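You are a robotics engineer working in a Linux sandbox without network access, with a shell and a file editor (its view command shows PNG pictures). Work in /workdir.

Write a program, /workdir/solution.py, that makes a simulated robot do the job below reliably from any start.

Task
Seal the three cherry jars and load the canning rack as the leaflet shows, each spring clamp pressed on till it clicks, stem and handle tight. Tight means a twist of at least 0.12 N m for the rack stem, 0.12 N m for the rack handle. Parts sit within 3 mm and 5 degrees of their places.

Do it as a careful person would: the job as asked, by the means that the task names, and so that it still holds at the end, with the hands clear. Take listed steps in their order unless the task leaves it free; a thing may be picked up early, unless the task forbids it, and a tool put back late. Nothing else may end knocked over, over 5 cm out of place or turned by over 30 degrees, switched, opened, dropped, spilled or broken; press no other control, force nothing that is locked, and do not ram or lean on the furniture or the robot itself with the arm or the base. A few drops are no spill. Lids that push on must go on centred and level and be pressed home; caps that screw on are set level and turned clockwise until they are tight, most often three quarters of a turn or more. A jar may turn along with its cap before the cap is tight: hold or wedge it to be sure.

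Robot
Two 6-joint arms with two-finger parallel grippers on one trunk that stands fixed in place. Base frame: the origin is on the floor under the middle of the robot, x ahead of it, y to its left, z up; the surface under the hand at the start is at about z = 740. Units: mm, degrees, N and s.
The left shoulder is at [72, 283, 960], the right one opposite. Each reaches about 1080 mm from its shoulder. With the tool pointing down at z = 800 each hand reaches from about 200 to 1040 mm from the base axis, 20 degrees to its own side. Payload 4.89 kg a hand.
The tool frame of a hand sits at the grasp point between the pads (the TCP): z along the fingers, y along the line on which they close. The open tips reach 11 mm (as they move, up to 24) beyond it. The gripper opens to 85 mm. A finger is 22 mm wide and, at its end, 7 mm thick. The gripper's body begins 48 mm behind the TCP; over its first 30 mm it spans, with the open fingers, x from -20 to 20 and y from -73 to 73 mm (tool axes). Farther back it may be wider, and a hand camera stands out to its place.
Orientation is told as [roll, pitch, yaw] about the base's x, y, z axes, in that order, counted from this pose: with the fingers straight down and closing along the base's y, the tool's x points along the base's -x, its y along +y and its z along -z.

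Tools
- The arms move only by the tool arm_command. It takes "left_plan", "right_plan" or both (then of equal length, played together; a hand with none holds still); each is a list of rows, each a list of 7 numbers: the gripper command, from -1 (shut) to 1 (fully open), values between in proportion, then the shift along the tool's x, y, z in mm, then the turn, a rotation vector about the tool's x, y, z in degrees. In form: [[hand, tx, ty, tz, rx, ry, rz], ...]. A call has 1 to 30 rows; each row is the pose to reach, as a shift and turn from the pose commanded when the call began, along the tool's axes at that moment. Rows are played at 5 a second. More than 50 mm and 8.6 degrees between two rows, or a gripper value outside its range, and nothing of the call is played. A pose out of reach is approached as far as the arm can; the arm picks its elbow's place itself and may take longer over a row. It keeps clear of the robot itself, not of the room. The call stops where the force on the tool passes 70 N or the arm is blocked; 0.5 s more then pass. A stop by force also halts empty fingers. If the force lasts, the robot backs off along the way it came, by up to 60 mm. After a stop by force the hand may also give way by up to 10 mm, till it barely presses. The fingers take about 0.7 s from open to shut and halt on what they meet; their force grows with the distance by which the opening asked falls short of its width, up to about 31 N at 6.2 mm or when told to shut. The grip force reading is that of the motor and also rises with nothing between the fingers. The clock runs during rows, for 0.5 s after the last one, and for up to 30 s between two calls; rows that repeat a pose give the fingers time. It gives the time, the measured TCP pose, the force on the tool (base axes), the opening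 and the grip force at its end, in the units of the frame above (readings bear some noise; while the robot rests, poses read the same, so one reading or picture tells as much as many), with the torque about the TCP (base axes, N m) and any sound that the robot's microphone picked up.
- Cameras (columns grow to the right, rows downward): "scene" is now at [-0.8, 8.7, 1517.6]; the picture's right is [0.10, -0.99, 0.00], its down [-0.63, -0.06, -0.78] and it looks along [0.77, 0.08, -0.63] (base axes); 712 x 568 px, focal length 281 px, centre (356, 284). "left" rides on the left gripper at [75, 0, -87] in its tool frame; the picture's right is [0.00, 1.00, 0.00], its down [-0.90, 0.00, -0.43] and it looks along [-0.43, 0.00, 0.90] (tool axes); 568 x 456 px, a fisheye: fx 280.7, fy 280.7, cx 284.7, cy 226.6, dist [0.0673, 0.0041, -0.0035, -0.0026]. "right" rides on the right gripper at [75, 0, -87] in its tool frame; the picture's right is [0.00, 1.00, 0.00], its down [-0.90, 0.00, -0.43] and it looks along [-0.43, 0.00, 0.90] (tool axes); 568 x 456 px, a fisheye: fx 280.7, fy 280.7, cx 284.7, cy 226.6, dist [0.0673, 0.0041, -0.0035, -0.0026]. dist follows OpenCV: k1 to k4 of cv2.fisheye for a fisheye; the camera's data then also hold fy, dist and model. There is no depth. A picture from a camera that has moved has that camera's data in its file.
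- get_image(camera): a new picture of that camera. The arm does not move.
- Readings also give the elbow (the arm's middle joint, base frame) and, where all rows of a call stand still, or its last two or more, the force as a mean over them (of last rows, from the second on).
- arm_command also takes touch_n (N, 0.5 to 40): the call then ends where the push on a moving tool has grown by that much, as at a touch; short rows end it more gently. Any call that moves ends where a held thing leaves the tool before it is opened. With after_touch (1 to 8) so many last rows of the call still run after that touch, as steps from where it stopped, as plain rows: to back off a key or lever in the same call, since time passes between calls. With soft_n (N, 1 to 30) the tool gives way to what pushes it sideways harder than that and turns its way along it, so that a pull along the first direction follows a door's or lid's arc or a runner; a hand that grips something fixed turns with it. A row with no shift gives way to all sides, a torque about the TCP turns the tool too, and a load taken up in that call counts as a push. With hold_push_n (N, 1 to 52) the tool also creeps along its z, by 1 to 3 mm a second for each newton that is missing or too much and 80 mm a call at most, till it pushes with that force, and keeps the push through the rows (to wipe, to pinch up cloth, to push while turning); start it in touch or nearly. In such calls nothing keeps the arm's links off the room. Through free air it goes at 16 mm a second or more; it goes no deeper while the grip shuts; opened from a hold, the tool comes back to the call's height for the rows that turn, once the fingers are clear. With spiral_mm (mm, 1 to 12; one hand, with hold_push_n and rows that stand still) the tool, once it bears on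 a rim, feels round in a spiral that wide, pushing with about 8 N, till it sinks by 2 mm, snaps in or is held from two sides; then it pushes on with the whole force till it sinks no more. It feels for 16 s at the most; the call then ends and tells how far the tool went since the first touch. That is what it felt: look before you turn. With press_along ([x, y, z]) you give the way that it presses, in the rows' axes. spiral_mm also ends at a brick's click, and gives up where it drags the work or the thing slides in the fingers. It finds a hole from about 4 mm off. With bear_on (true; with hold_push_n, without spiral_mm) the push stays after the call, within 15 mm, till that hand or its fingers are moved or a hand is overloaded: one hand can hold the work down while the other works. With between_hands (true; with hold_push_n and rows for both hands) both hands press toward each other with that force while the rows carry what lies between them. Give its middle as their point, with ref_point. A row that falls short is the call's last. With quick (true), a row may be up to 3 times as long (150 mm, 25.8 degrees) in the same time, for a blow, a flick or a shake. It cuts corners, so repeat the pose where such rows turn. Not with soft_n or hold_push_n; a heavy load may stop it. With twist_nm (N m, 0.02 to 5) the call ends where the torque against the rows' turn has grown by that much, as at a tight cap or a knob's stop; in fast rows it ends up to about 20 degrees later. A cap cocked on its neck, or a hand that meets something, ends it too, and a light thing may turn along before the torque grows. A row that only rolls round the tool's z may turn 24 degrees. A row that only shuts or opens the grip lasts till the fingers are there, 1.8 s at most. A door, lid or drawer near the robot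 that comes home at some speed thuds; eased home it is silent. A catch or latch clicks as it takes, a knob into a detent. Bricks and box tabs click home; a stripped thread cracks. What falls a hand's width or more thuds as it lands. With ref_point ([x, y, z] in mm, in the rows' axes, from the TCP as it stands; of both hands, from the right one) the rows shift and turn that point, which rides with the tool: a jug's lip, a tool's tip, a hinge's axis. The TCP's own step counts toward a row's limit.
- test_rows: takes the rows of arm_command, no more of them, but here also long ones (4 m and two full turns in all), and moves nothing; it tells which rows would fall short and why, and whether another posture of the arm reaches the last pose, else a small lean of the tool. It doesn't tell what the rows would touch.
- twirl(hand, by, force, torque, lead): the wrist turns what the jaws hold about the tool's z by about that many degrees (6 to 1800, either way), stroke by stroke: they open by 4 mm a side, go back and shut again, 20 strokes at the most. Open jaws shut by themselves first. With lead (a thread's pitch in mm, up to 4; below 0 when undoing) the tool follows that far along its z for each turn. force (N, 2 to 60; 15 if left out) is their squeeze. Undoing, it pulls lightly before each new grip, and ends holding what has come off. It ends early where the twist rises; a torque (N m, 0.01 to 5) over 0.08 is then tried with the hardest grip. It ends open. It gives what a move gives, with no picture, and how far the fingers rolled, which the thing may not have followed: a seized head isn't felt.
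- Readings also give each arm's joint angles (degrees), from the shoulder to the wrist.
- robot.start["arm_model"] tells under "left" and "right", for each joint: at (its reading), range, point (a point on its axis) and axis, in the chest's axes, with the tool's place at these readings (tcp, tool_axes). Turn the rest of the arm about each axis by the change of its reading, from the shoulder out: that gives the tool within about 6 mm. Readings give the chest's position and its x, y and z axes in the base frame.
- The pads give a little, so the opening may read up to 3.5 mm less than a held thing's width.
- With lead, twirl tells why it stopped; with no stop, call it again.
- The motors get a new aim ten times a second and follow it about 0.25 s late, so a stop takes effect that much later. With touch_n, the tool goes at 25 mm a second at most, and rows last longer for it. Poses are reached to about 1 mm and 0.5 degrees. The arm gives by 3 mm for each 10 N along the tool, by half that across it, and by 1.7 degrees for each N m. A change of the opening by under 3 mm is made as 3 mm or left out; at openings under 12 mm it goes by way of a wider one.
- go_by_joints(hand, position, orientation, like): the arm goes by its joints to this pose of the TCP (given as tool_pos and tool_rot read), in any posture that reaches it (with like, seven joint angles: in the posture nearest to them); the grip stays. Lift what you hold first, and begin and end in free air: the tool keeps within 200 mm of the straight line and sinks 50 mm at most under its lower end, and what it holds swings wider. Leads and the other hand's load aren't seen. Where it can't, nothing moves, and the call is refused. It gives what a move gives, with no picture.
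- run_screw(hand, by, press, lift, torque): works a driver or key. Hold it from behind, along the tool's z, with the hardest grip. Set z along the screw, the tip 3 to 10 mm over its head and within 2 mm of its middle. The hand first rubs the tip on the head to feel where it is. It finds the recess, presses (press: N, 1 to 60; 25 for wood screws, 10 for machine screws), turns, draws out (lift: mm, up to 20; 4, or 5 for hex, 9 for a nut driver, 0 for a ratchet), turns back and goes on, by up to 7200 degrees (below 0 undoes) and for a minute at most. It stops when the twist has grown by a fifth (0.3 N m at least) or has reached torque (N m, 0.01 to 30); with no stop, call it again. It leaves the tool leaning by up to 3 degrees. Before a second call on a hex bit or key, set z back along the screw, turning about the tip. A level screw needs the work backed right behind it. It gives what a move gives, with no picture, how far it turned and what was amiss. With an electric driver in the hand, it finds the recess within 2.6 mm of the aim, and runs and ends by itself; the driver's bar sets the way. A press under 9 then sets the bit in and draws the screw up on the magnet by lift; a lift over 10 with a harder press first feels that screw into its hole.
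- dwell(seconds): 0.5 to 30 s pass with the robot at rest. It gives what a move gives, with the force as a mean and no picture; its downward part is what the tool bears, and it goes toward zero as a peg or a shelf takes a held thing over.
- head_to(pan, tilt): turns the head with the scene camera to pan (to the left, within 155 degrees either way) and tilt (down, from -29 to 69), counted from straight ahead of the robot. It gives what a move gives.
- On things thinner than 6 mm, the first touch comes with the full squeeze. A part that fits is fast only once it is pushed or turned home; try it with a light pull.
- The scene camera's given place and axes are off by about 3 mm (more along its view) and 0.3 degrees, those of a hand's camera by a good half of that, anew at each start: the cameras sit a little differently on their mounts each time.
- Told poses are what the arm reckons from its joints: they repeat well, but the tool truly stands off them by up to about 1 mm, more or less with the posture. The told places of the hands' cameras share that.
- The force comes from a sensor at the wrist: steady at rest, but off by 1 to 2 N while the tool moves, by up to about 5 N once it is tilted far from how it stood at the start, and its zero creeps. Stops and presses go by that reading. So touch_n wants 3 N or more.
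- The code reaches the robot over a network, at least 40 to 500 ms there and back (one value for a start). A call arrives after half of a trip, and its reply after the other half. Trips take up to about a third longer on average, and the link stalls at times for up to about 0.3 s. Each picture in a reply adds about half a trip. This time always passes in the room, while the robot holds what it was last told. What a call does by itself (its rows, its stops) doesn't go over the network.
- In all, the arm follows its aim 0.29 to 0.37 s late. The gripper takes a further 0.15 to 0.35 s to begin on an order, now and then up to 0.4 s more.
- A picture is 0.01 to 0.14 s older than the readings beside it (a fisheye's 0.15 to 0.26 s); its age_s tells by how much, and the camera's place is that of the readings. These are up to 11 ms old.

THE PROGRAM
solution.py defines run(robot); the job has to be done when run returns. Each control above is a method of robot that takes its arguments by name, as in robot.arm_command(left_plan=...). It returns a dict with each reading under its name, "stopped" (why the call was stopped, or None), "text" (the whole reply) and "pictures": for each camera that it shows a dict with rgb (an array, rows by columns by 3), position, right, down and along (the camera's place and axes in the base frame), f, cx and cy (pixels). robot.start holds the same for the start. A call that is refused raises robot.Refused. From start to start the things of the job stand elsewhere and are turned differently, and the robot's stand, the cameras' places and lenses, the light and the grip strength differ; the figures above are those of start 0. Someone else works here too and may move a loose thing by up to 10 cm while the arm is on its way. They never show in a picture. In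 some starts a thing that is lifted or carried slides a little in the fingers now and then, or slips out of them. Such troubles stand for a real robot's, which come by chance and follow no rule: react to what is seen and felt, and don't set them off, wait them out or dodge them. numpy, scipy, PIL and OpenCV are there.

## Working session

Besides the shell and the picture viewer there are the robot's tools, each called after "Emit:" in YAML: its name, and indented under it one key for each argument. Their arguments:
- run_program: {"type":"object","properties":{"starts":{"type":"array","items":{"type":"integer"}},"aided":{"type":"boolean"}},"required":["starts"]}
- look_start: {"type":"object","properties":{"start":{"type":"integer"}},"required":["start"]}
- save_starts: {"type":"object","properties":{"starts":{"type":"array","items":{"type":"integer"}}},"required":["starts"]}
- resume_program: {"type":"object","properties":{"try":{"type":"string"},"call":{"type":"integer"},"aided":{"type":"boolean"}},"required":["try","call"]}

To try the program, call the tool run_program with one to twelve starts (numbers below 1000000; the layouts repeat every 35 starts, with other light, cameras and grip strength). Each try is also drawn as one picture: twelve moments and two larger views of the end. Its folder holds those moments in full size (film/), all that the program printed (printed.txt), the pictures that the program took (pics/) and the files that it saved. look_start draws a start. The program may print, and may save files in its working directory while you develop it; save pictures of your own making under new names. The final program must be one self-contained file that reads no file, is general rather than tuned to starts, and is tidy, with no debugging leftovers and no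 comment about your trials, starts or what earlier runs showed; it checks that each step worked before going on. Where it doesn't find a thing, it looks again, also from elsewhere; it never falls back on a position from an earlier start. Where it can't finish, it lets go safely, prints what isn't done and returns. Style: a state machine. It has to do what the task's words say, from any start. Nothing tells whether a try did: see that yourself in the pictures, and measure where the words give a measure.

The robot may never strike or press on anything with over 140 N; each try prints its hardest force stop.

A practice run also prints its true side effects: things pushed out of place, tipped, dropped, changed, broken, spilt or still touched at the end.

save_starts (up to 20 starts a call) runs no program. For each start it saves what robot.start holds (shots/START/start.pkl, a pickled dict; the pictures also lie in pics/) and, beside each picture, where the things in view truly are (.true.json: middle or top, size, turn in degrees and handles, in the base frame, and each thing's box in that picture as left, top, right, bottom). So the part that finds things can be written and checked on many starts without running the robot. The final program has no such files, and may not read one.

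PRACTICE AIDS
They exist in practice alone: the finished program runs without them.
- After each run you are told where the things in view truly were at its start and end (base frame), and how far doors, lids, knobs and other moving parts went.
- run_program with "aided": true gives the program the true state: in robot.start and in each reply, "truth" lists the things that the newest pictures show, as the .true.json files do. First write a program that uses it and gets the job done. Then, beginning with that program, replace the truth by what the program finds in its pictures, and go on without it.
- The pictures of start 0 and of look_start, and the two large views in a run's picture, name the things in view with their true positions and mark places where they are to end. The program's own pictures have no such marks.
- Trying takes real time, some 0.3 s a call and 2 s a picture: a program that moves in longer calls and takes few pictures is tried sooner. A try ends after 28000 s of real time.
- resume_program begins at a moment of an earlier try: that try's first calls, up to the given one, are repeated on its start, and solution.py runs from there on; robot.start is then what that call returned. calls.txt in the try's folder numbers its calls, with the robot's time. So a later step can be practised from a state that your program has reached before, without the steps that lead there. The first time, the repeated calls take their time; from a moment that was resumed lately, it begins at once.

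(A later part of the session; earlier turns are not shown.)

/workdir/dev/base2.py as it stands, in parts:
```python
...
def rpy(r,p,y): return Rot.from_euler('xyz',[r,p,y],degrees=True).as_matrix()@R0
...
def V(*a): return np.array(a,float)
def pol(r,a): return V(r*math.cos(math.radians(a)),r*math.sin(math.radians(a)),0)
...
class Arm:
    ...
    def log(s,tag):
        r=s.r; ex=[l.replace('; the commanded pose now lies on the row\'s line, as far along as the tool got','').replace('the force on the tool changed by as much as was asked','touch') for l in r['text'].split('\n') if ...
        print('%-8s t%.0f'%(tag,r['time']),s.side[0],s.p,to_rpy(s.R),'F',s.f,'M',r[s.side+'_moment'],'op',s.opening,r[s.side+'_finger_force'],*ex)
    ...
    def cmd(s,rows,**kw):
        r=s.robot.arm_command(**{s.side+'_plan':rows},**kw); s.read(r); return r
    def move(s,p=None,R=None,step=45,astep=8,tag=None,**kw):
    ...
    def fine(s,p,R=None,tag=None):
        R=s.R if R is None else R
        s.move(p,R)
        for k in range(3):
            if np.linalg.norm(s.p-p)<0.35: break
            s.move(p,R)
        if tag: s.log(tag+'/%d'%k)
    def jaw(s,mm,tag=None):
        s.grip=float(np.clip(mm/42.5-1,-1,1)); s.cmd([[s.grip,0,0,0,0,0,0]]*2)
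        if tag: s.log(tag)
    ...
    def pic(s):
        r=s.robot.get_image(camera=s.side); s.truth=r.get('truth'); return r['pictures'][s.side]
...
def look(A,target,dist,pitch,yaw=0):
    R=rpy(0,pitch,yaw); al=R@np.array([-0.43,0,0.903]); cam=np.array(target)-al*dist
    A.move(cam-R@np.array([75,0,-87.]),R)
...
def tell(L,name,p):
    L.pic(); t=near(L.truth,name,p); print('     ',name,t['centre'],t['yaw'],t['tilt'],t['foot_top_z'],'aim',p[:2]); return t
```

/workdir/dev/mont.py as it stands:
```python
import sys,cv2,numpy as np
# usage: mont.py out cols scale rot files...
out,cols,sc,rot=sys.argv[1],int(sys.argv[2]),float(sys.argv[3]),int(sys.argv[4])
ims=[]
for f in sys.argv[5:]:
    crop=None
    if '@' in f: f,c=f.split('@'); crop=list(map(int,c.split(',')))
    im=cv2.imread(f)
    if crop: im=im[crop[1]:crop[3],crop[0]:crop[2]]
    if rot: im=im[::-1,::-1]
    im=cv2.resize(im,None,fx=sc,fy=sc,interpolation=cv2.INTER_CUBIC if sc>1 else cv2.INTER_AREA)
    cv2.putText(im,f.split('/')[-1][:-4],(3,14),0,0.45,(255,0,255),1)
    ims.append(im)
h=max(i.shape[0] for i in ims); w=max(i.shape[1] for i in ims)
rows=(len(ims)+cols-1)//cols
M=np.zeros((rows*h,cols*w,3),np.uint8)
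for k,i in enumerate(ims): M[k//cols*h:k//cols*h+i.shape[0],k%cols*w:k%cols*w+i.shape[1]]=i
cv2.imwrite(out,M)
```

Emit:
resume_program:
  try: "runs/011_start6"
  call: 195
  aided: true

```text
start 6: the program ran to its end; ended at 361 s after 42 calls; force stops 0; side effects: canning ring is still touched; picture: runs/014_start6/film.png
truly, at the start (base frame, mm): canning rack middle [827.0, 24.0, 752.0], turned -98.0 degrees; cherry jar middle [700.0, 451.0, 785.0], turned -128.0 degrees; rubber ring middle [719.0, 346.0, 757.0], turned 180.0 degrees; glass lid middle [723.0, 258.0, 753.0], turned -90.0 degrees; cherry jar middle [823.0, 431.0, 785.0], turned -90.0 degrees; rubber ring middle [819.0, 346.0, 757.0], turned 180.0 degrees; glass lid middle [809.0, 231.0, 753.0], turned -149.0 degrees; cherry jar middle [960.0, 469.0, 785.0], turned 3.0 degrees; rubber ring middle [919.0, 346.0, 757.0], turned 180.0 degrees; glass lid middle [907.0, 221.0, 753.0], turned 54.0 degrees; retainer wheel middle [764.0, -345.0, 754.0], turned 81.0 degrees; spring clamp middle [715.0, -160.0, 768.0], turned -90.0 degrees; spring clamp middle [770.0, -160.0, 768.0], turned -90.0 degrees; spring clamp middle [910.0, -225.0, 755.0], turned -29.0 degrees; rack stem middle [925.0, -160.0, 802.0], turned -90.0 degrees; rack handle middle [912.0, -317.0, 764.0], turned 31.0 degrees
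truly, at the end (base frame, mm): canning rack middle [689.0, 36.0, 752.0], turned -94.0 degrees; cherry jar middle [634.0, 39.0, 784.0], turned -129.0 degrees; rubber ring middle [720.0, 346.0, 757.0], turned -180.0 degrees; glass lid middle [723.0, 258.0, 753.0], turned -90.0 degrees; cherry jar middle [714.0, -13.0, 784.0], turned -154.0 degrees; rubber ring middle [820.0, 339.0, 757.0], turned -165.0 degrees; glass lid middle [809.0, 231.0, 753.0], turned -149.0 degrees; cherry jar middle [720.0, 82.0, 784.0], turned 59.0 degrees; rubber ring middle [919.0, 357.0, 772.0], turned -179.0 degrees; glass lid middle [907.0, 221.0, 753.0], turned 54.0 degrees; retainer wheel middle [764.0, -345.0, 754.0], turned 81.0 degrees; spring clamp middle [715.0, -160.0, 768.0], turned -90.0 degrees; spring clamp middle [770.0, -160.0, 768.0], turned -90.0 degrees; spring clamp middle [910.0, -225.0, 755.0], turned -29.0 degrees; rack stem middle [689.0, 36.0, 806.0], turned -91.0 degrees; rack handle middle [912.0, -317.0, 764.0], turned 31.0 degrees
down     t317 l [678.4 345.9 776.1] [ 0.1 -0.4  0. ] F [-0.1 -0.6  0.6] M [0.07, -0.01, 0.02] op 22.1 0.0
tab      t319 l [678.4 345.9 776.1] [ 0.1 -0.4  0. ] F [ 0.3 -0.3  0.3] M [0.02, 0.05, 0.02] op 9.9 33.5
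up       t321 l [679.  346.2 791.6] [0.  0.1 0. ] F [ 0.2 -0.3 -0.9] M [0.0, 0.03, -0.02] op 9.9 33.6
      rubber ring [720.0, 346.0, 772.0] -180.0 0 [771.0, 773.0] aim [723. 346.]
down     t334 l [848.5 343.2 779.7] [-0.2 24.9 89.9] F [ 1.  -0.2 -0.3] M [-0.06, 0.18, -0.04] op 15.6 0.0 stopped in row 7 (left hand): touch
wall     t336 l [848.5 343.4 780.5] [-0.2 24.9 89.8] F [0.7 0.3 1.3] M [-0.14, 0.12, -0.04] op 4.8 31.0
up       t338 l [848.3 343.2 794.7] [-0.2 24.9 89.8] F [ 1.   0.1 -2. ] M [-0.14, 0.17, -0.08] op 4.8 31.2
      rubber ring [820.0, 339.0, 773.0] -164.0 3 [770.0, 776.0] aim [823. 346.]
rail     t354 l [923.  368.1 780.5] [0.2 0.1 0.4] F [ 0.5 -0.3  0. ] M [0.0, 0.1, 0.0] op 18.7 0.1 stopped in row 13 (left hand): touch
shift    t356 l [922.8 381.2 780.4] [0.2 0.  0.4] F [ 0.2 -0.5  0.1] M [0.05, 0.03, -0.01] op 18.7 0.2
deep     t357 l [922.9 381.1 776.3] [0.3 0.1 0.3] F [ 0.1 -0.5  0.3] M [0.06, 0.01, 0.01] op 18.7 0.1
pinch    t359 l [922.9 381.1 776.3] [0.3 0.1 0.3] F [ 0.2 -0.2  0. ] M [0.02, 0.03, 0.01] op 8.2 33.6
up       t361 l [922.9 381.3 791. ] [0.3 0.  0.3] F [ 0.7 -0.3 -0.7] M [0.02, 0.08, -0.01] op 8.2 33.9
      rubber ring [919.0, 357.0, 772.0] -179.0 1 [770.0, 773.0] aim [923. 346.]
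```

```bash
cd /workdir; F=($(ls runs/014_start6/pics/*_left.png | tail -9)); python3 dev/mont.py v/a.png 3 2 0 $(for i in ${F[@]}; do echo $i@165,190,405,370; done)
```

```text
(no output)
```

View /workdir/v/a.png

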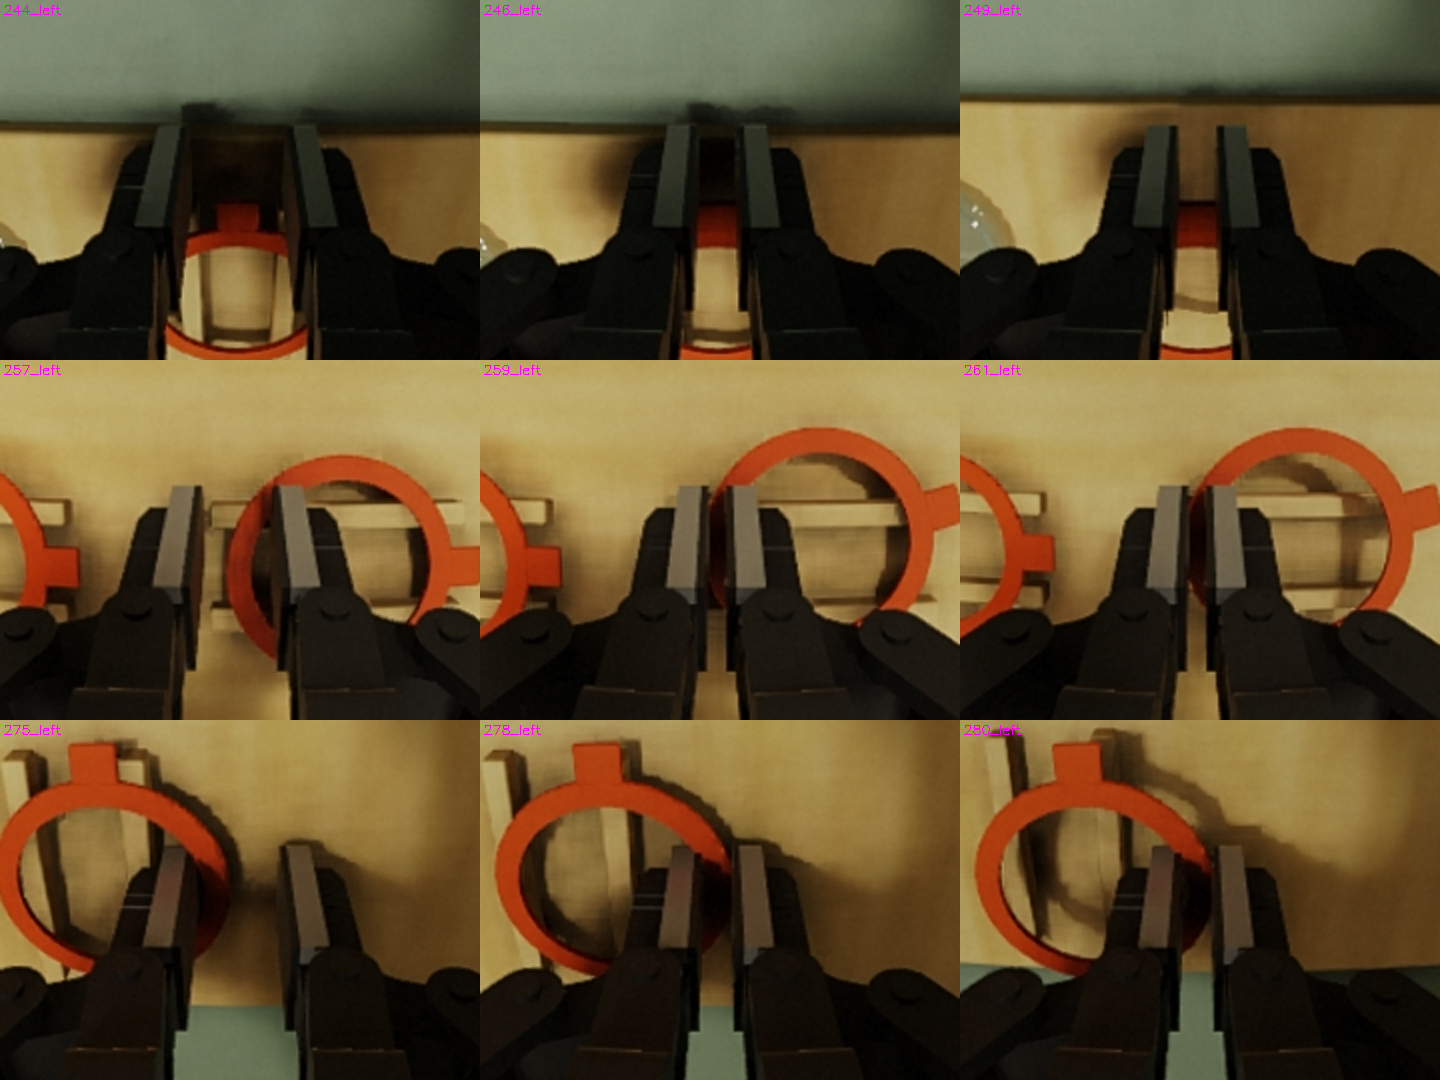

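```bash
cd /workdir
cat dev/base2.py > solution.py; cat >> solution.py <<'E'
def run(robot):
    A=Arm(robot,'right'); L=Arm(robot,'left')
    c=V(689,36.3,0); yaw=-94; R=rpy(0,0,0)
    angs=[yaw-90,yaw+30,yaw+150]
    seats=[c+pol(54,a) for a in angs]
    L.move(L.p+V(0,0,50))
    for k,(s,a,off) in enumerate(zip(seats,angs,(V(0,0,0),V(0,1.5,0),V(0,0,0)))):
        g=V(723+100*k-43.5,346,0)
        L.move(g+V(0,0,900),R); L.jaw(22); L.fine(g+V(0,0,790),R); L.move(g+V(0,0,777),R,step=2,touch_n=3); L.jaw(0,'ring')
        rel=L.R.T@(g+V(43.5,0,757)-L.p)
        L.move(g+V(0,0,900),R)
        Rs=rpy(0,0,a+180); p=s+off-Rs@rel
        L.move(p+V(0,0,900),Rs); L.fine(p+V(0,0,828),Rs,'over')
        L.move(p+V(0,0,811.5),Rs,step=2,touch_n=3,tag='down'); tell(L,'rubber ring',s)
        L.jaw(22); L.move(p+V(0,0,880),Rs); tell(L,'rubber ring',s)
    for k,(s,a,g,off) in enumerate(zip(seats,angs,(V(723,258,0),V(809,231,0),V(907,221,0)),(V(0,0,0),V(0,1.5,0),V(0,-3,0)))):
        L.move(g+V(0,0,900),R); L.jaw(72); L.fine(g+V(0,0,771.5),R); L.jaw(0,'lid')
        rel=L.R.T@(g+V(0,0,748)-L.p)
        L.move(g+V(0,0,900),R)
        Rs=rpy(0,0,a+180); p=s+off-Rs@rel
        L.move(p+V(0,0,900),Rs); L.fine(p+V(0,0,826),Rs,'over')
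        L.move(p+V(0,0,808),Rs,step=2,touch_n=4,tag='down'); tell(L,'glass lid',s)
        L.jaw(70); L.move(p+V(0,0,880),Rs); tell(L,'glass lid',s)
    L.move(V(550,350,950),R)
E
```

```text
(no output)
```

Emit:
resume_program:
  try: "runs/011_start6"
  call: 195
  aided: true

```text
start 6: the program ran to its end; ended at 456 s after 111 calls; force stops 0; side effects: none; picture: runs/015_start6/film.png
truly, at the start (base frame, mm): canning rack middle [827.0, 24.0, 752.0], turned -98.0 degrees; cherry jar middle [700.0, 451.0, 785.0], turned -128.0 degrees; rubber ring middle [719.0, 346.0, 757.0], turned 180.0 degrees; glass lid middle [723.0, 258.0, 753.0], turned -90.0 degrees; cherry jar middle [823.0, 431.0, 785.0], turned -90.0 degrees; rubber ring middle [819.0, 346.0, 757.0], turned 180.0 degrees; glass lid middle [809.0, 231.0, 753.0], turned -149.0 degrees; cherry jar middle [960.0, 469.0, 785.0], turned 3.0 degrees; rubber ring middle [919.0, 346.0, 757.0], turned 180.0 degrees; glass lid middle [907.0, 221.0, 753.0], turned 54.0 degrees; retainer wheel middle [764.0, -345.0, 754.0], turned 81.0 degrees; spring clamp middle [715.0, -160.0, 768.0], turned -90.0 degrees; spring clamp middle [770.0, -160.0, 768.0], turned -90.0 degrees; spring clamp middle [910.0, -225.0, 755.0], turned -29.0 degrees; rack stem middle [925.0, -160.0, 802.0], turned -90.0 degrees; rack handle middle [912.0, -317.0, 764.0], turned 31.0 degrees
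truly, at the end (base frame, mm): canning rack middle [689.0, 36.0, 752.0], turned -94.0 degrees; cherry jar middle [635.0, 40.0, 784.0], turned -129.0 degrees; rubber ring middle [631.0, 41.0, 814.0], turned 176.0 degrees; glass lid middle [635.0, 40.0, 821.0], turned -94.0 degrees; cherry jar middle [714.0, -13.0, 784.0], turned -154.0 degrees; rubber ring middle [714.0, -15.0, 819.0], turned -65.0 degrees; glass lid middle [712.0, -11.0, 825.0], turned -31.0 degrees; cherry jar middle [720.0, 81.0, 784.0], turned 59.0 degrees; rubber ring middle [722.0, 85.0, 814.0], turned 55.0 degrees; glass lid middle [720.0, 81.0, 821.0], turned -70.0 degrees; retainer wheel middle [764.0, -345.0, 754.0], turned 81.0 degrees; spring clamp middle [715.0, -160.0, 768.0], turned -90.0 degrees; spring clamp middle [770.0, -160.0, 768.0], turned -90.0 degrees; spring clamp middle [910.0, -225.0, 755.0], turned -29.0 degrees; rack stem middle [689.0, 36.0, 806.0], turned -91.0 degrees; rack handle middle [912.0, -317.0, 764.0], turned 31.0 degrees
, 0.07, 0.02] op 9.9 33.5
over/2   t348 l [731.  -50.6 847.3] [  0.    0.4 115.8] F [ 0.8 -0.2 -0.3] M [0.01, 0.1, 0.0] op 9.9 33.4
down     t350 l [731.1 -50.7 841.7] [  0.    0.3 115.8] F [ 0.4 -0.5  0.4] M [0.05, 0.03, 0.01] op 9.9 33.6 stopped in row 6 (left hand): touch
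      rubber ring [714.0, -14.0, 822.0] -65.0 0 [820.0, 823.0] aim [712.7 -12.2]
      rubber ring [714.0, -14.0, 819.0] -65.0 10 [812.0, 826.0] aim [712.7 -12.2]
ring     t365 l [879.8 346.6 777. ] [-0.1  0.1  0.2] F [ 0.2 -0.2 -0.2] M [0.0, 0.03, 0.0] op 9.9 33.9
over/2   t374 l [743.  116.4 848.2] [  -0.1   -0.2 -124.1] F [ 0.6 -0.2 -0.2] M [0.0, 0.09, -0.01] op 9.9 34.0
down     t377 l [744.3 116.8 833.8] [  -0.2   -0.1 -124. ] F [ 0.  -0.1  0.3] M [-0.03, 0.0, 0.0] op 9.9 33.5 stopped in row 9 (left hand): touch
      rubber ring [721.0, 84.0, 814.0] 55.0 1 [813.0, 816.0] aim [719.2  81.1]
      rubber ring [721.0, 84.0, 814.0] 55.0 0 [813.0, 815.0] aim [719.2  81.1]
lid      t392 l [722.3 257.6 772.6] [ 0.1 -0.1 -0.2] F [ 0.2 -0.3  2.4] M [0.1, 0.0, -0.02] op 56.1 33.8
over/2   t398 l [634.4  40.4 850.7] [ 0.  -0.4 -4. ] F [ 1.  -0.1 -0.4] M [-0.01, 0.14, -0.01] op 56.1 33.7
down     t401 l [634.4  40.2 839.7] [ 0.   0.1 -4.1] F [ 0.4 -0.4  0.4] M [0.0, -0.01, 0.0] op 56.1 33.7 stopped in row 9 (left hand): touch
      glass lid [635.0, 40.0, 821.0] -94.0 0 [815.0, 826.0] aim [635.1  40.1]
      glass lid [635.0, 40.0, 821.0] -94.0 0 [815.0, 826.0] aim [635.1  40.1]
lid      t413 l [808.  230.7 772.7] [0.2 0.1 0. ] F [0.9 0.  0.9] M [-0.03, 0.03, 0.01] op 55.1 33.2
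over/2   t422 l [713.  -11.4 851.4] [ -0.2   0.2 116.4] F [ 0.2 -0.7 -0.7] M [0.06, 0.03, -0.01] op 55.1 32.9
down     t424 l [713.4 -12.2 847.6] [ -0.3   0.2 116.4] F [ 0.5 -0.7 -0.2] M [0.05, 0.06, 0.0] op 55.1 32.8 stopped in row 5 (left hand): touch
      glass lid [713.0, -11.0, 828.0] -32.0 1 [822.0, 834.0] aim [712.7 -12.2]
      glass lid [712.0, -11.0, 825.0] -31.0 10 [813.0, 837.0] aim [712.7 -12.2]
lid      t438 l [906.1 221.8 770.6] [-0.2 -0.2 -0.2] F [ 0.5 -0.4 -0.1] M [0.02, 0.08, -0.01] op 55.8 33.1
over/2   t447 l [720.3  78.7 848.7] [   0.2    0.2 -124.2] F [ 0.  -0.4 -0.9] M [0.05, 0.0, 0.0] op 55.8 33.9
down     t449 l [720.2  78.6 842.2] [   0.1    0.3 -124.2] F [0.3 1.1 0. ] M [-0.01, 0.06, 0.01] op 55.8 33.3 stopped in row 6 (left hand): touch
      glass lid [720.0, 78.0, 825.0] -71.0 2 [819.0, 832.0] aim [719.2  81.1]
      glass lid [720.0, 81.0, 821.0] -70.0 0 [815.0, 826.0] aim [719.2  81.1]
```

```bash
cd /workdir; head -18 runs/015_start6/printed.txt | cut -c1-170; tail -1 runs/015_start6/calls.txt; F=($(ls runs/015_start6/pics/*_left.png | tail -12)); python3 dev/mont.py v/a.png 3 1.8 0 $(for i in 1 3 5 7 9 11; do echo ${F[$i]}@140,190,430,420; done)
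```

```text
ring     t316 l [680.  345.7 776.7] [0.2 0.1 0. ] F [ 0.4 -0.3 -0.4] M [0.02, 0.05, 0.02] op 9.9 34.0
over/2   t323 l [591.9  42.3 848. ] [-0.1 -0.3 -4. ] F [ 0.3 -0.3  0.2] M [0.01, 0.04, -0.02] op 9.9 33.9
down     t325 l [592.3  42.6 839.5] [ 0.3  0.3 -4. ] F [ 0.7 -0.1  0.2] M [-0.01, 0.09, 0.0] op 9.9 33.6 stopped in row 6 (left hand): touch
      rubber ring [631.0, 40.0, 820.0] 176.0 0 [819.0, 821.0] aim [635.1  40.1]
      rubber ring [631.0, 40.0, 814.0] 176.0 0 [813.0, 815.0] aim [635.1  40.1]
ring     t339 l [779.1 346.6 776.7] [ 0.3 -0.1 -0.2] F [ 0.5 -0.3 -0.3] M [0.04, 0.07, 0.02] op 9.9 33.5
over/2   t348 l [731.  -50.6 847.3] [  0.    0.4 115.8] F [ 0.8 -0.2 -0.3] M [0.01, 0.1, 0.0] op 9.9 33.4
down     t350 l [731.1 -50.7 841.7] [  0.    0.3 115.8] F [ 0.4 -0.5  0.4] M [0.05, 0.03, 0.01] op 9.9 33.6 stopped in row 6 (left hand): touch
      rubber ring [714.0, -14.0, 822.0] -65.0 0 [820.0, 823.0] aim [712.7 -12.2]
      rubber ring [714.0, -14.0, 819.0] -65.0 10 [812.0, 826.0] aim [712.7 -12.2]
ring     t365 l [879.8 346.6 777. ] [-0.1  0.1  0.2] F [ 0.2 -0.2 -0.2] M [0.0, 0.03, 0.0] op 9.9 33.9
over/2   t374 l [743.  116.4 848.2] [  -0.1   -0.2 -124.1] F [ 0.6 -0.2 -0.2] M [0.0, 0.09, -0.01] op 9.9 34.0
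down     t377 l [744.3 116.8 833.8] [  -0.2   -0.1 -124. ] F [ 0.  -0.1  0.3] M [-0.03, 0.0, 0.0] op 9.9 33.5 stopped in row 9 (left hand): touch
      rubber ring [721.0, 84.0, 814.0] 55.0 1 [813.0, 816.0] aim [719.2  81.1]
      rubber ring [721.0, 84.0, 814.0] 55.0 0 [813.0, 815.0] aim [719.2  81.1]
lid      t392 l [722.3 257.6 772.6] [ 0.1 -0.1 -0.2] F [ 0.2 -0.3  2.4] M [0.1, 0.0, -0.02] op 56.1 33.8
over/2   t398 l [634.4  40.4 850.7] [ 0.  -0.4 -4. ] F [ 1.  -0.1 -0.4] M [-0.01, 0.14, -0.01] op 56.1 33.7
down     t401 l [634.4  40.2 839.7] [ 0.   0.1 -4.1] F [ 0.4 -0.4  0.4] M [0.0, -0.01, 0.0] op 56.1 33.7 stopped in row 9 (left hand): touch
306 456.1 s arm_command
```

View /workdir/v/a.png

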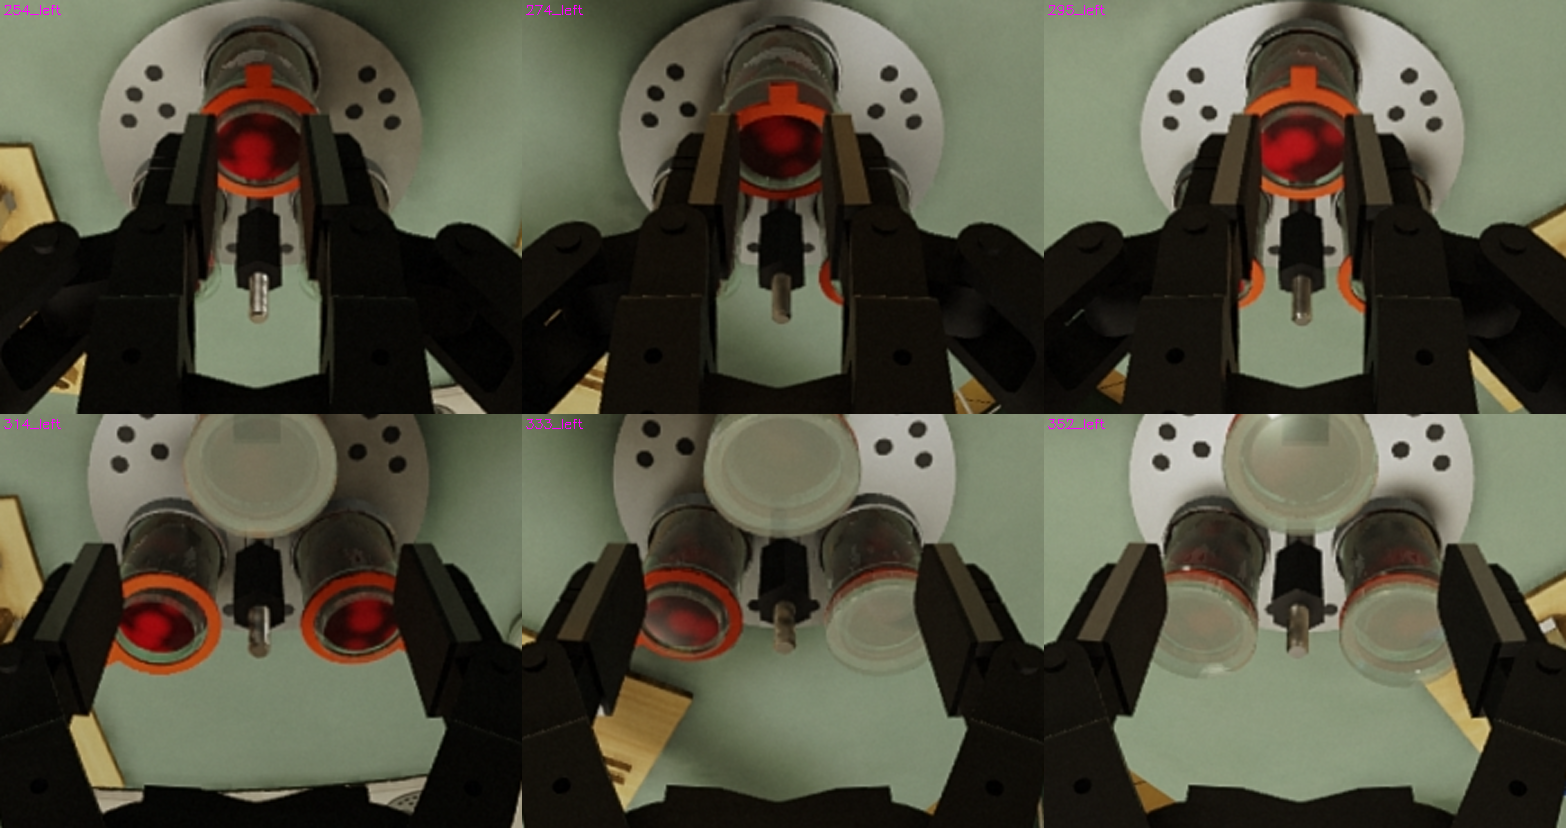

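```bash
cd /workdir
cat dev/base2.py > solution.py; cat >> solution.py <<'E'
def run(robot):
    A=Arm(robot,'right'); R=rpy(0,0,90)
    g=V(715,-160,0); s=V(634.8,40,0)
    A.move(g+V(0,0,880),R); A.jaw(28); A.fine(g+V(0,0,812),R); A.move(g+V(0,0,790),R,step=2,touch_n=3,tag='block'); A.move(A.p+V(0,0,1.2)); A.jaw(0,'clamp')
    A.move(g+V(0,0,900),R); tell(A,'spring clamp',g); A.log('up')
    Rs=rpy(0,0,86)
    A.move(s+V(0,0,910),Rs); A.fine(s+V(0,0,876),Rs,'over'); tell(A,'spring clamp',s)
    for k in range(16):
        r=A.move(V(s[0],s[1],A.p[2]-2),Rs,step=1,tag='press')
        if A.f[2]>45 or r['stopped']: break
    tell(A,'spring clamp',s)
    A.jaw(28); A.move(s+V(0,0,900),Rs); tell(A,'spring clamp',s)
E
```

```text
(no output)
```

Emit:
resume_program:
  try: "runs/015_start6"
  call: 306
  aided: true

```text
start 6: the program ran to its end; ended at 499 s after 34 calls; force stops 0; side effects: none; picture: runs/016_start6/film.png
truly, at the start (base frame, mm): canning rack middle [827.0, 24.0, 752.0], turned -98.0 degrees; cherry jar middle [700.0, 451.0, 785.0], turned -128.0 degrees; rubber ring middle [719.0, 346.0, 757.0], turned 180.0 degrees; glass lid middle [723.0, 258.0, 753.0], turned -90.0 degrees; cherry jar middle [823.0, 431.0, 785.0], turned -90.0 degrees; rubber ring middle [819.0, 346.0, 757.0], turned 180.0 degrees; glass lid middle [809.0, 231.0, 753.0], turned -149.0 degrees; cherry jar middle [960.0, 469.0, 785.0], turned 3.0 degrees; rubber ring middle [919.0, 346.0, 757.0], turned 180.0 degrees; glass lid middle [907.0, 221.0, 753.0], turned 54.0 degrees; retainer wheel middle [764.0, -345.0, 754.0], turned 81.0 degrees; spring clamp middle [715.0, -160.0, 768.0], turned -90.0 degrees; spring clamp middle [770.0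, -160.0, 768.0], turned -90.0 degrees; spring clamp middle [910.0, -225.0, 755.0], turned -29.0 degrees; rack stem middle [925.0, -160.0, 802.0], turned -90.0 degrees; rack handle middle [912.0, -317.0, 764.0], turned 31.0 degrees
truly, at the end (base frame, mm): canning rack middle [689.0, 36.0, 752.0], turned -94.0 degrees; cherry jar middle [635.0, 40.0, 784.0], turned -129.0 degrees; rubber ring middle [631.0, 41.0, 814.0], turned 176.0 degrees; glass lid middle [635.0, 40.0, 821.0], turned -94.0 degrees; cherry jar middle [714.0, -13.0, 784.0], turned -154.0 degrees; rubber ring middle [714.0, -15.0, 819.0], turned -65.0 degrees; glass lid middle [713.0, -11.0, 825.0], turned -31.0 degrees; cherry jar middle [720.0, 81.0, 784.0], turned 59.0 degrees; rubber ring middle [722.0, 85.0, 814.0], turned 55.0 degrees; glass lid middle [720.0, 81.0, 821.0], turned -70.0 degrees; retainer wheel middle [764.0, -345.0, 754.0], turned 81.0 degrees; spring clamp middle [635.0, 40.0, 821.0], turned -94.0 degrees; spring clamp middle [770.0, -160.0, 768.0], turned -90.0 degrees; spring clamp middle [910.0, -225.0, 755.0], turned -29.0 degrees; rack stem middle [689.0, 36.0, 806.0], turned -91.0 degrees; rack handle middle [912.0, -317.0, 764.0], turned 31.0 degrees
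 r [ 714.9 -159.9  797. ] [-0.2 -0.3 90.1] F [-0.3  1.   0.6] M [-0.14, -0.03, 0.02] op 27.5 0.0 stopped in row 11 (right hand): touch
clamp    t470 r [ 714.6 -159.5  799.2] [-0.2  0.2 90.1] F [-1.6  1.3  3.4] M [-0.17, -0.06, 0.0] op 13.9 33.6
      spring clamp [715.0, -161.0, 868.0] -90.0 1 [849.0, 886.0] aim [ 715. -160.]
up       t471 r [ 715.  -161.   898.6] [ 0.  -0.3 90.1] F [-0.1  0.9 -0.3] M [-0.12, 0.0, -0.01] op 13.9 33.8
over/0   t474 r [634.8  40.  876.3] [ 0.1  0.1 86.1] F [-0.3  1.5  1.5] M [-0.21, -0.03, 0.0] op 13.9 33.6
      spring clamp [635.0, 39.0, 840.0] -94.0 1 [822.0, 859.0] aim [634.8  40. ]
press    t476 r [634.9  39.7 874.2] [ 0.2  0.1 86. ] F [0.  0.9 0.4] M [-0.14, 0.01, 0.01] op 13.9 33.7
press    t477 r [634.9  39.6 872.1] [-0.3  0.1 86. ] F [-0.2  0.8  0.2] M [-0.12, -0.04, 0.01] op 13.9 33.8
press    t478 r [635.   40.9 870.2] [ 0.2  0.1 86.1] F [0.1 0.9 0.7] M [-0.14, 0.03, 0.01] op 13.9 33.7
press    t480 r [634.9  39.6 867.8] [ 0.2  0.1 86. ] F [0.1 0.5 0.5] M [-0.08, 0.02, 0.0] op 13.9 33.9
press    t481 r [634.7  39.7 865.9] [-0.3 -0.4 86. ] F [-0.3  0.9  0.3] M [-0.12, -0.04, -0.01] op 13.9 33.7
press    t482 r [634.7  40.8 863.6] [ 0.2  0.1 86. ] F [-0.6  0.8  0.5] M [-0.11, -0.08, 0.01] op 13.9 34.0
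press    t483 r [634.7  39.8 862.3] [-0.3  0.  86. ] F [-1.   1.7  1.2] M [-0.25, -0.14, 0.01] op 13.9 34.1
press    t485 r [634.9  39.7 859.5] [ 0.2  0.1 86. ] F [-0.3  0.8  0.9] M [-0.11, -0.04, 0.01] op 13.9 33.9
press    t486 r [634.8  39.8 858.6] [ 0.2  0.1 86. ] F [-0.5  1.1  0.5] M [-0.17, -0.06, 0.01] op 13.9 33.6
press    t487 r [634.8  39.6 856.7] [-0.3  0.  86. ] F [-0.8  1.1  1.1] M [-0.18, -0.12, 0.02] op 13.9 33.7
press    t488 r [634.7  40.2 856.3] [-0.2 -0.2 86. ] F [-0.9  0.1  4.7] M [-0.24, -0.04, 0.0] op 13.9 33.6
press    t490 r [635.   40.4 856.1] [ 0.1 -0.1 86. ] F [-1.2 -0.5  9.5] M [-0.19, -0.08, 0.01] op 13.9 33.6
press    t491 r [634.9  40.2 856. ] [ 0.  -0.2 86.1] F [-0.4  1.3 12.5] M [-0.18, -0.07, 0.01] op 13.9 33.7
press    t492 r [634.7  40.4 855.9] [-0.3 -0.1 86.1] F [-1.2  1.1 16.1] M [-0.08, -0.03, 0.01] op 13.9 33.5
press    t494 r [635.   40.3 855.9] [-0.1  0.  85.9] F [-1.7  0.5 21.1] M [-0.09, -0.05, 0.1] op 13.9 33.2
press    t495 r [635.3  40.6 855.8] [ 0.   0.1 85.7] F [-2.4  0.4 24.4] M [-0.14, 0.0, 0.01] op 13.9 33.9
      spring clamp [635.0, 40.0, 820.0] -94.0 1 [802.0, 838.0] aim [634.8  40. ]
      spring clamp [635.0, 40.0, 821.0] -94.0 0 [803.0, 839.0] aim [634.8  40. ]
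```

```bash
cd /workdir; tail -1 runs/016_start6/calls.txt; cat dev/base2.py > solution.py; cat >> solution.py <<'E'
def run(robot):
    A=Arm(robot,'right'); L=Arm(robot,'left')
    s=V(634.8,40,0); Rs=rpy(0,0,86)
    A.move(V(600,-150,950)); look(L,s+V(0,0,820),150,-35,0); L.pic(); L.move(V(550,350,950),rpy(0,0,0)); 
    A.jaw(0); A.move(s+V(0,0,900)); A.fine(s+V(0,0,866),Rs,'over')
    A.move(s+V(0,0,845),step=2,touch_n=4,tag='touch')
    for f in (10,20,30,40,50):
        r=A.cmd([[-1,0,0,0,0,0,0]]*6,hold_push_n=f); A.log('push%d'%f)
    print([k for k in r if not k.startswith(('left','right'))])
    tell(A,'spring clamp',s)
    A.move(s+V(0,0,900),Rs); tell(A,'spring clamp',s)
    A.move(V(600,-150,950)); look(L,s+V(0,0,820),150,-35,0); L.pic(); L.move(V(550,350,950),rpy(0,0,0)); 
E
```

```text
340 498.6 s get_image
```

Emit:
resume_program:
  try: "runs/016_start6"
  call: 340
  aided: true

```text
start 6: the program ran to its end; ended at 529 s after 21 calls; force stops 0; side effects: none; picture: runs/017_start6/film.png
truly, at the start (base frame, mm): canning rack middle [827.0, 24.0, 752.0], turned -98.0 degrees; cherry jar middle [700.0, 451.0, 785.0], turned -128.0 degrees; rubber ring middle [719.0, 346.0, 757.0], turned 180.0 degrees; glass lid middle [723.0, 258.0, 753.0], turned -90.0 degrees; cherry jar middle [823.0, 431.0, 785.0], turned -90.0 degrees; rubber ring middle [819.0, 346.0, 757.0], turned 180.0 degrees; glass lid middle [809.0, 231.0, 753.0], turned -149.0 degrees; cherry jar middle [960.0, 469.0, 785.0], turned 3.0 degrees; rubber ring middle [919.0, 346.0, 757.0], turned 180.0 degrees; glass lid middle [907.0, 221.0, 753.0], turned 54.0 degrees; retainer wheel middle [764.0, -345.0, 754.0], turned 81.0 degrees; spring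 clamp middle [715.0, -160.0, 768.0], turned -90.0 degrees; spring clamp middle [770.0, -160.0, 768.0], turned -90.0 degrees; spring clamp middle [910.0, -225.0, 755.0], turned -29.0 degrees; rack stem middle [925.0, -160.0, 802.0], turned -90.0 degrees; rack handle middle [912.0, -317.0, 764.0], turned 31.0 degrees
truly, at the end (base frame, mm): canning rack middle [689.0, 36.0, 752.0], turned -94.0 degrees; cherry jar middle [634.0, 40.0, 784.0], turned -130.0 degrees; rubber ring middle [630.0, 41.0, 814.0], turned 176.0 degrees; glass lid middle [634.0, 40.0, 821.0], turned -94.0 degrees; cherry jar middle [714.0, -13.0, 784.0], turned -154.0 degrees; rubber ring middle [714.0, -15.0, 819.0], turned -65.0 degrees; glass lid middle [713.0, -11.0, 825.0], turned -31.0 degrees; cherry jar middle [720.0, 81.0, 784.0], turned 59.0 degrees; rubber ring middle [722.0, 85.0, 814.0], turned 55.0 degrees; glass lid middle [720.0, 81.0, 821.0], turned -70.0 degrees; retainer wheel middle [764.0, -345.0, 754.0], turned 81.0 degrees; spring clamp middle [634.0, 40.0, 820.0], turned -95.0 degrees; spring clamp middle [770.0, -160.0, 768.0], turned -90.0 degrees; spring clamp middle [910.0, -225.0, 755.0], turned -29.0 degrees; rack stem middle [689.0, 36.0, 806.0], turned -91.0 degrees; rack handle middle [912.0, -317.0, 764.0], turned 31.0 degrees
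over/1   t510 r [634.6  39.9 865.9] [-0.1 -0.1 86.1] F [-0.6  0.7  0.9] M [-0.1, -0.09, 0.0] op 0.0 25.3
touch    t512 r [635.5  40.3 858.2] [-0.1 -0.1 86.1] F [-1.2  0.9  1. ] M [-0.13, -0.15, 0.02] op 0.0 23.8 stopped in row 7 (right hand): touch
push10   t514 r [635.5  40.5 857.7] [-0.3 -0.3 86.1] F [-0.7 -0.4 10. ] M [-0.08, -0.13, 0.0] op 0.0 24.0
push20   t516 r [635.8  40.6 857.3] [-0.4 -0.4 86.1] F [-2.3 -1.2 19.5] M [-0.12, -0.09, 0.0] op 0.0 23.9
push30   t518 r [635.9  40.6 856.2] [-0.5 -0.5 86.1] F [-4.3 -3.1 30.3] M [-0.12, 0.04, -0.01] op 0.0 23.6 heard: snap
push40   t519 r [636.   40.7 856. ] [-0.5 -0.7 86.1] F [-6.7 -2.8 40.2] M [-0.1, 0.15, -0.04] op 0.0 24.1
push50   t521 r [636.2  41.  855.9] [-0.6 -0.8 86. ] F [-9.  -3.9 50. ] M [-0.1, 0.19, -0.05] op 0.0 24.1
['stopped', 'text', 'time', 'chest position', 'chest axes', 'head pan, tilt', 'truth', 'pictures']
      spring clamp [635.0, 41.0, 820.0] -95.0 1 [801.0, 838.0] aim [634.8  40. ]
      spring clamp [634.0, 40.0, 820.0] -95.0 0 [802.0, 837.0] aim [634.8  40. ]
```

```bash
cd /workdir; F=($(ls runs/017_start6/pics/*_left.png | tail -2)); python3 dev/mont.py v/a.png 2 3 1 $(for i in ${F[@]}; do echo $i@170,130,400,340; done)
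```

```text
(no output)
```

View /workdir/v/a.png

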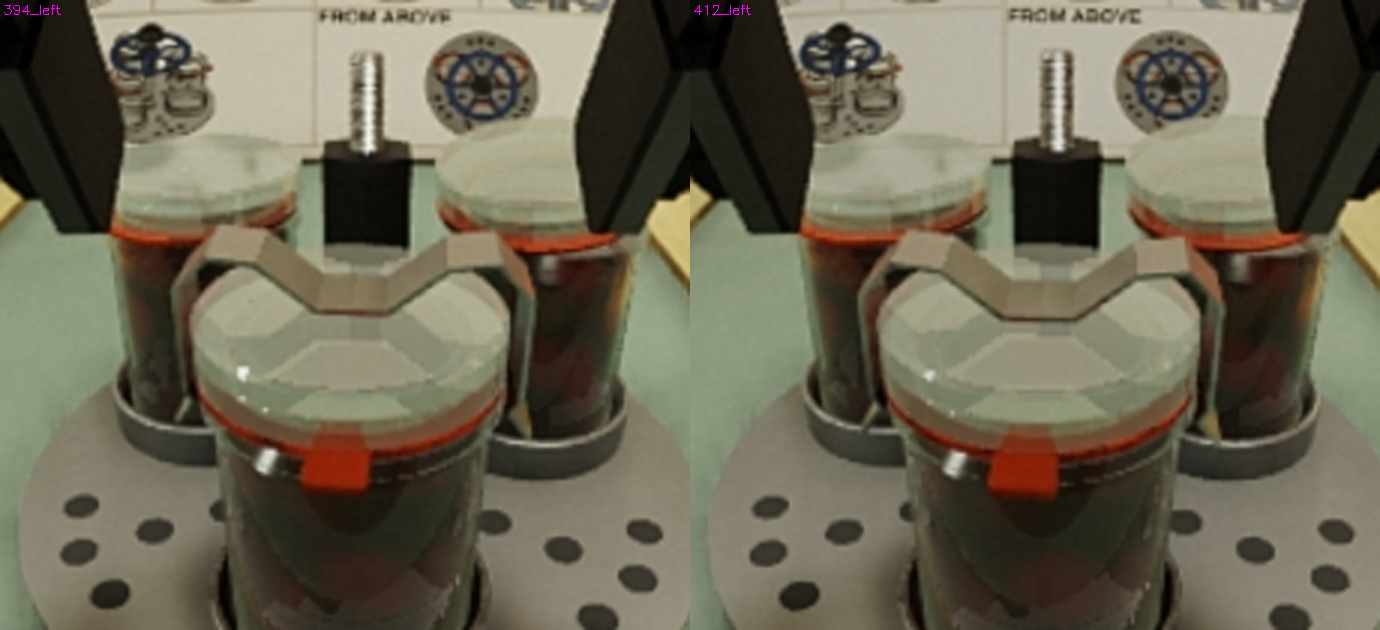

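```bash
cd /workdir
tail -1 runs/017_start6/calls.txt; cat dev/base2.py > solution.py; cat >> solution.py <<'E'
def run(robot):
    A=Arm(robot,'right'); L=Arm(robot,'left')
    c=V(689,36,0); g=V(764,-345,0)
    A.move(V(650,-200,950)); A.move(g+V(0,0,860),rpy(0,0,90)); A.jaw(45); A.pic(); A.fine(g+V(0,0,777.5)); A.jaw(0,'hub'); A.jaw(45); tell(A,'retainer wheel',g)
    A.move(g+V(0,0,800),rpy(0,0,0)); A.fine(g+V(0,0,777.5)); A.jaw(0,'hub'); tell(A,'retainer wheel',g); rel=A.p-g
    A.move(g+V(0,0,920)); R=rpy(0,0,-5)
    A.move(c+V(0,0,920),R); A.fine(c+V(0,0,896),R,'over'); tell(A,'retainer wheel',c)
    A.move(c+V(0,0,855),R,step=2,touch_n=4,tag='down'); tell(A,'retainer wheel',c)
    if A.p[2]>875:
        A.cmd([[-1,0,0,0,0,0,0]]*3,hold_push_n=8,spiral_mm=4); A.log('spiral'); tell(A,'retainer wheel',c)
    A.jaw(45); A.move(c+V(0,0,930)); tell(A,'retainer wheel',c)
    g=V(912,-317,0); R=rpy(0,0,31)
    A.move(g+V(0,0,930),R); A.jaw(60); A.fine(g+V(0,0,785),R); A.jaw(0,'knob'); A.move(g+V(0,0,930)); tell(A,'rack handle',g)
    R=rpy(0,0,180)
    A.move(c+V(0,0,930),R); A.fine(c+V(0,0,903),R,'over'); A.move(c+V(0,0,875),R,step=2,touch_n=4,tag='down'); tell(A,'rack handle',c)
    A.cmd([[-1,0,0,0,0,0,0]]*3,hold_push_n=8,spiral_mm=4); A.log('spiral'); tell(A,'rack handle',c)
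    for k in range(9):
        for j in range(2):
            r=A.cmd([[-1,0,0,0,0,0,14.4*(i+1)] for i in range(10)],hold_push_n=8,twist_nm=0.25)
            if r['stopped']: break
        A.log('turn'); tell(A,'rack handle',c)
        if r['stopped']: break
        z=A.p[2]; A.jaw(52); A.fine(c+V(0,0,z),R); A.jaw(0)
    for j in range(3):
        A.cmd([[-1,0,0,0,0,0,1.0*(i+1)] for i in range(2)]+[[-1,0,0,0,0,0,2]]*2,hold_push_n=10); A.log('more')
    A.jaw(60,'open'); A.move(c+V(0,0,950)); tell(A,'rack handle',c)
E
```

```text
361 529.1 s arm_command
```

Emit:
resume_program:
  try: "runs/017_start6"
  call: 361
  aided: true

```text
start 6: the program ran to its end; ended at 705 s after 103 calls; force stops 0; side effects: none; picture: runs/018_start6/film.png
truly, at the start (base frame, mm): canning rack middle [827.0, 24.0, 752.0], turned -98.0 degrees; cherry jar middle [700.0, 451.0, 785.0], turned -128.0 degrees; rubber ring middle [719.0, 346.0, 757.0], turned 180.0 degrees; glass lid middle [723.0, 258.0, 753.0], turned -90.0 degrees; cherry jar middle [823.0, 431.0, 785.0], turned -90.0 degrees; rubber ring middle [819.0, 346.0, 757.0], turned 180.0 degrees; glass lid middle [809.0, 231.0, 753.0], turned -149.0 degrees; cherry jar middle [960.0, 469.0, 785.0], turned 3.0 degrees; rubber ring middle [919.0, 346.0, 757.0], turned 180.0 degrees; glass lid middle [907.0, 221.0, 753.0], turned 54.0 degrees; retainer wheel middle [764.0, -345.0, 754.0], turned 81.0 degrees; spring clamp middle [715.0, -160.0, 768.0], turned -90.0 degrees; spring clamp middle [770.0, -160.0, 768.0], turned -90.0 degrees; spring clamp middle [910.0, -225.0, 755.0], turned -29.0 degrees; rack stem middle [925.0, -160.0, 802.0], turned -90.0 degrees; rack handle middle [912.0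, -317.0, 764.0], turned 31.0 degrees
truly, at the end (base frame, mm): canning rack middle [689.0, 36.0, 752.0], turned -103.0 degrees; cherry jar middle [635.0, 48.0, 784.0], turned -138.0 degrees; rubber ring middle [632.0, 49.0, 814.0], turned 167.0 degrees; glass lid middle [635.0, 48.0, 821.0], turned -103.0 degrees; cherry jar middle [706.0, -16.0, 784.0], turned -163.0 degrees; rubber ring middle [706.0, -18.0, 819.0], turned -73.0 degrees; glass lid middle [705.0, -13.0, 825.0], turned -40.0 degrees; cherry jar middle [726.0, 76.0, 784.0], turned 51.0 degrees; rubber ring middle [729.0, 80.0, 814.0], turned 46.0 degrees; glass lid middle [726.0, 76.0, 821.0], turned -79.0 degrees; retainer wheel middle [689.0, 35.0, 844.0], turned 56.0 degrees; spring clamp middle [635.0, 48.0, 820.0], turned -103.0 degrees; spring clamp middle [770.0, -160.0, 768.0], turned -90.0 degrees; spring clamp middle [910.0, -225.0, 755.0], turned -29.0 degrees; rack stem middle [689.0, 36.0, 806.0], turned -99.0 degrees; rack handle middle [689.0, 36.0, 867.0], turned 174.0 degrees
 912. -317.]
over/1   t589 r [689.   36.1 902.9] [  -0.1   -0.1 -179.7] F [-1.   0.9  0. ] M [-0.12, -0.15, -0.01] op 38.1 33.5
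down     t591 r [689.1  35.4 891.6] [  -0.3   -0.1 -179.7] F [-0.3  0.5  1. ] M [0.08, -0.09, 0.0] op 38.1 33.8 stopped in row 8 (right hand): touch
      rack handle [689.0, 36.0, 872.0] -180.0 0 [856.0, 888.0] aim [689.  36.]
spiral   t595 r [688.8  35.2 891.6] [  -0.4    0.1 -179.9] F [0.6 1.2 0.4] M [-0.07, 0.0, -0.02] op 38.1 33.2 the right tool went since the first touch: [-0.2, -0.3, 0.0] stopped in row 3 (right hand): it sank and bears again, or is held from two sides; the commanded pose is now the measured one
      rack handle [689.0, 36.0, 872.0] -180.0 0 [856.0, 888.0] aim [689.  36.]
turn     t601 r [688.7  35.9 890.6] [  -0.2    0.1 -107.7] F [0.9 3.7 8.2] M [-0.21, 0.36, 0.03] op 38.1 33.9
      rack handle [689.0, 36.0, 871.0] -108.0 0 [854.0, 887.0] aim [689.  36.]
turn     t622 r [688.8  36.1 889.8] [   0.     0.1 -107.8] F [-1.4 -1.   7.2] M [-0.19, 0.02, 0.03] op 38.1 34.0
      rack handle [689.0, 36.0, 870.0] -36.0 0 [854.0, 886.0] aim [689.  36.]
turn     t642 r [688.9  36.3 888.5] [   0.     0.2 -108.1] F [-2.2  0.3  8. ] M [-0.17, -0.06, 0.01] op 38.1 33.9
      rack handle [689.0, 36.0, 869.0] 36.0 0 [853.0, 885.0] aim [689.  36.]
turn     t663 r [688.9  36.2 887.7] [   0.    -0.1 -108.1] F [-1.5  0.6  5.8] M [-0.19, -0.04, 0.01] op 38.1 34.0
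      rack handle [689.0, 36.0, 868.0] 108.0 0 [852.0, 884.0] aim [689.  36.]
turn     t681 r [689.   35.8 886.9] [   0.    -0.1 -107.7] F [-2.5 -0.2  8.2] M [-0.17, -0.06, 0.22] op 38.1 34.3
      rack handle [689.0, 36.0, 867.0] -179.0 0 [851.0, 883.0] aim [689.  36.]
turn     t697 r [689.5  36.1 886.9] [  0.1   0.1 178.3] F [0.1 1.6 0.9] M [-0.02, -0.02, -0.23] op 38.1 33.8 stopped in row 2 (right hand): the torque grew by the amount asked; the commanded pose is now the measured one
      rack handle [689.0, 36.0, 867.0] 179.0 0 [851.0, 883.0] aim [689.  36.]
more     t699 r [689.5  36.2 886.9] [  0.1   0.  177. ] F [-1.8 -0.4  9.8] M [-0.12, 0.09, 0.22] op 38.1 33.9
more     t700 r [689.6  36.2 886.9] [  0.1   0.  175. ] F [-1.1  0.1  9.3] M [-0.15, 0.17, 0.22] op 38.1 33.5
more     t702 r [689.6  36.2 886.9] [  0.1   0.  172.9] F [-1.5 -0.6  9.6] M [-0.05, 0.13, 0.2] op 38.1 33.4
open     t704 r [689.5  36.1 886.9] [  0.1   0.1 173. ] F [0.  0.4 0. ] M [-0.06, 0.01, -0.01] op 59.5 0.1
      rack handle [689.0, 36.0, 867.0] 174.0 0 [851.0, 883.0] aim [689.  36.]
```

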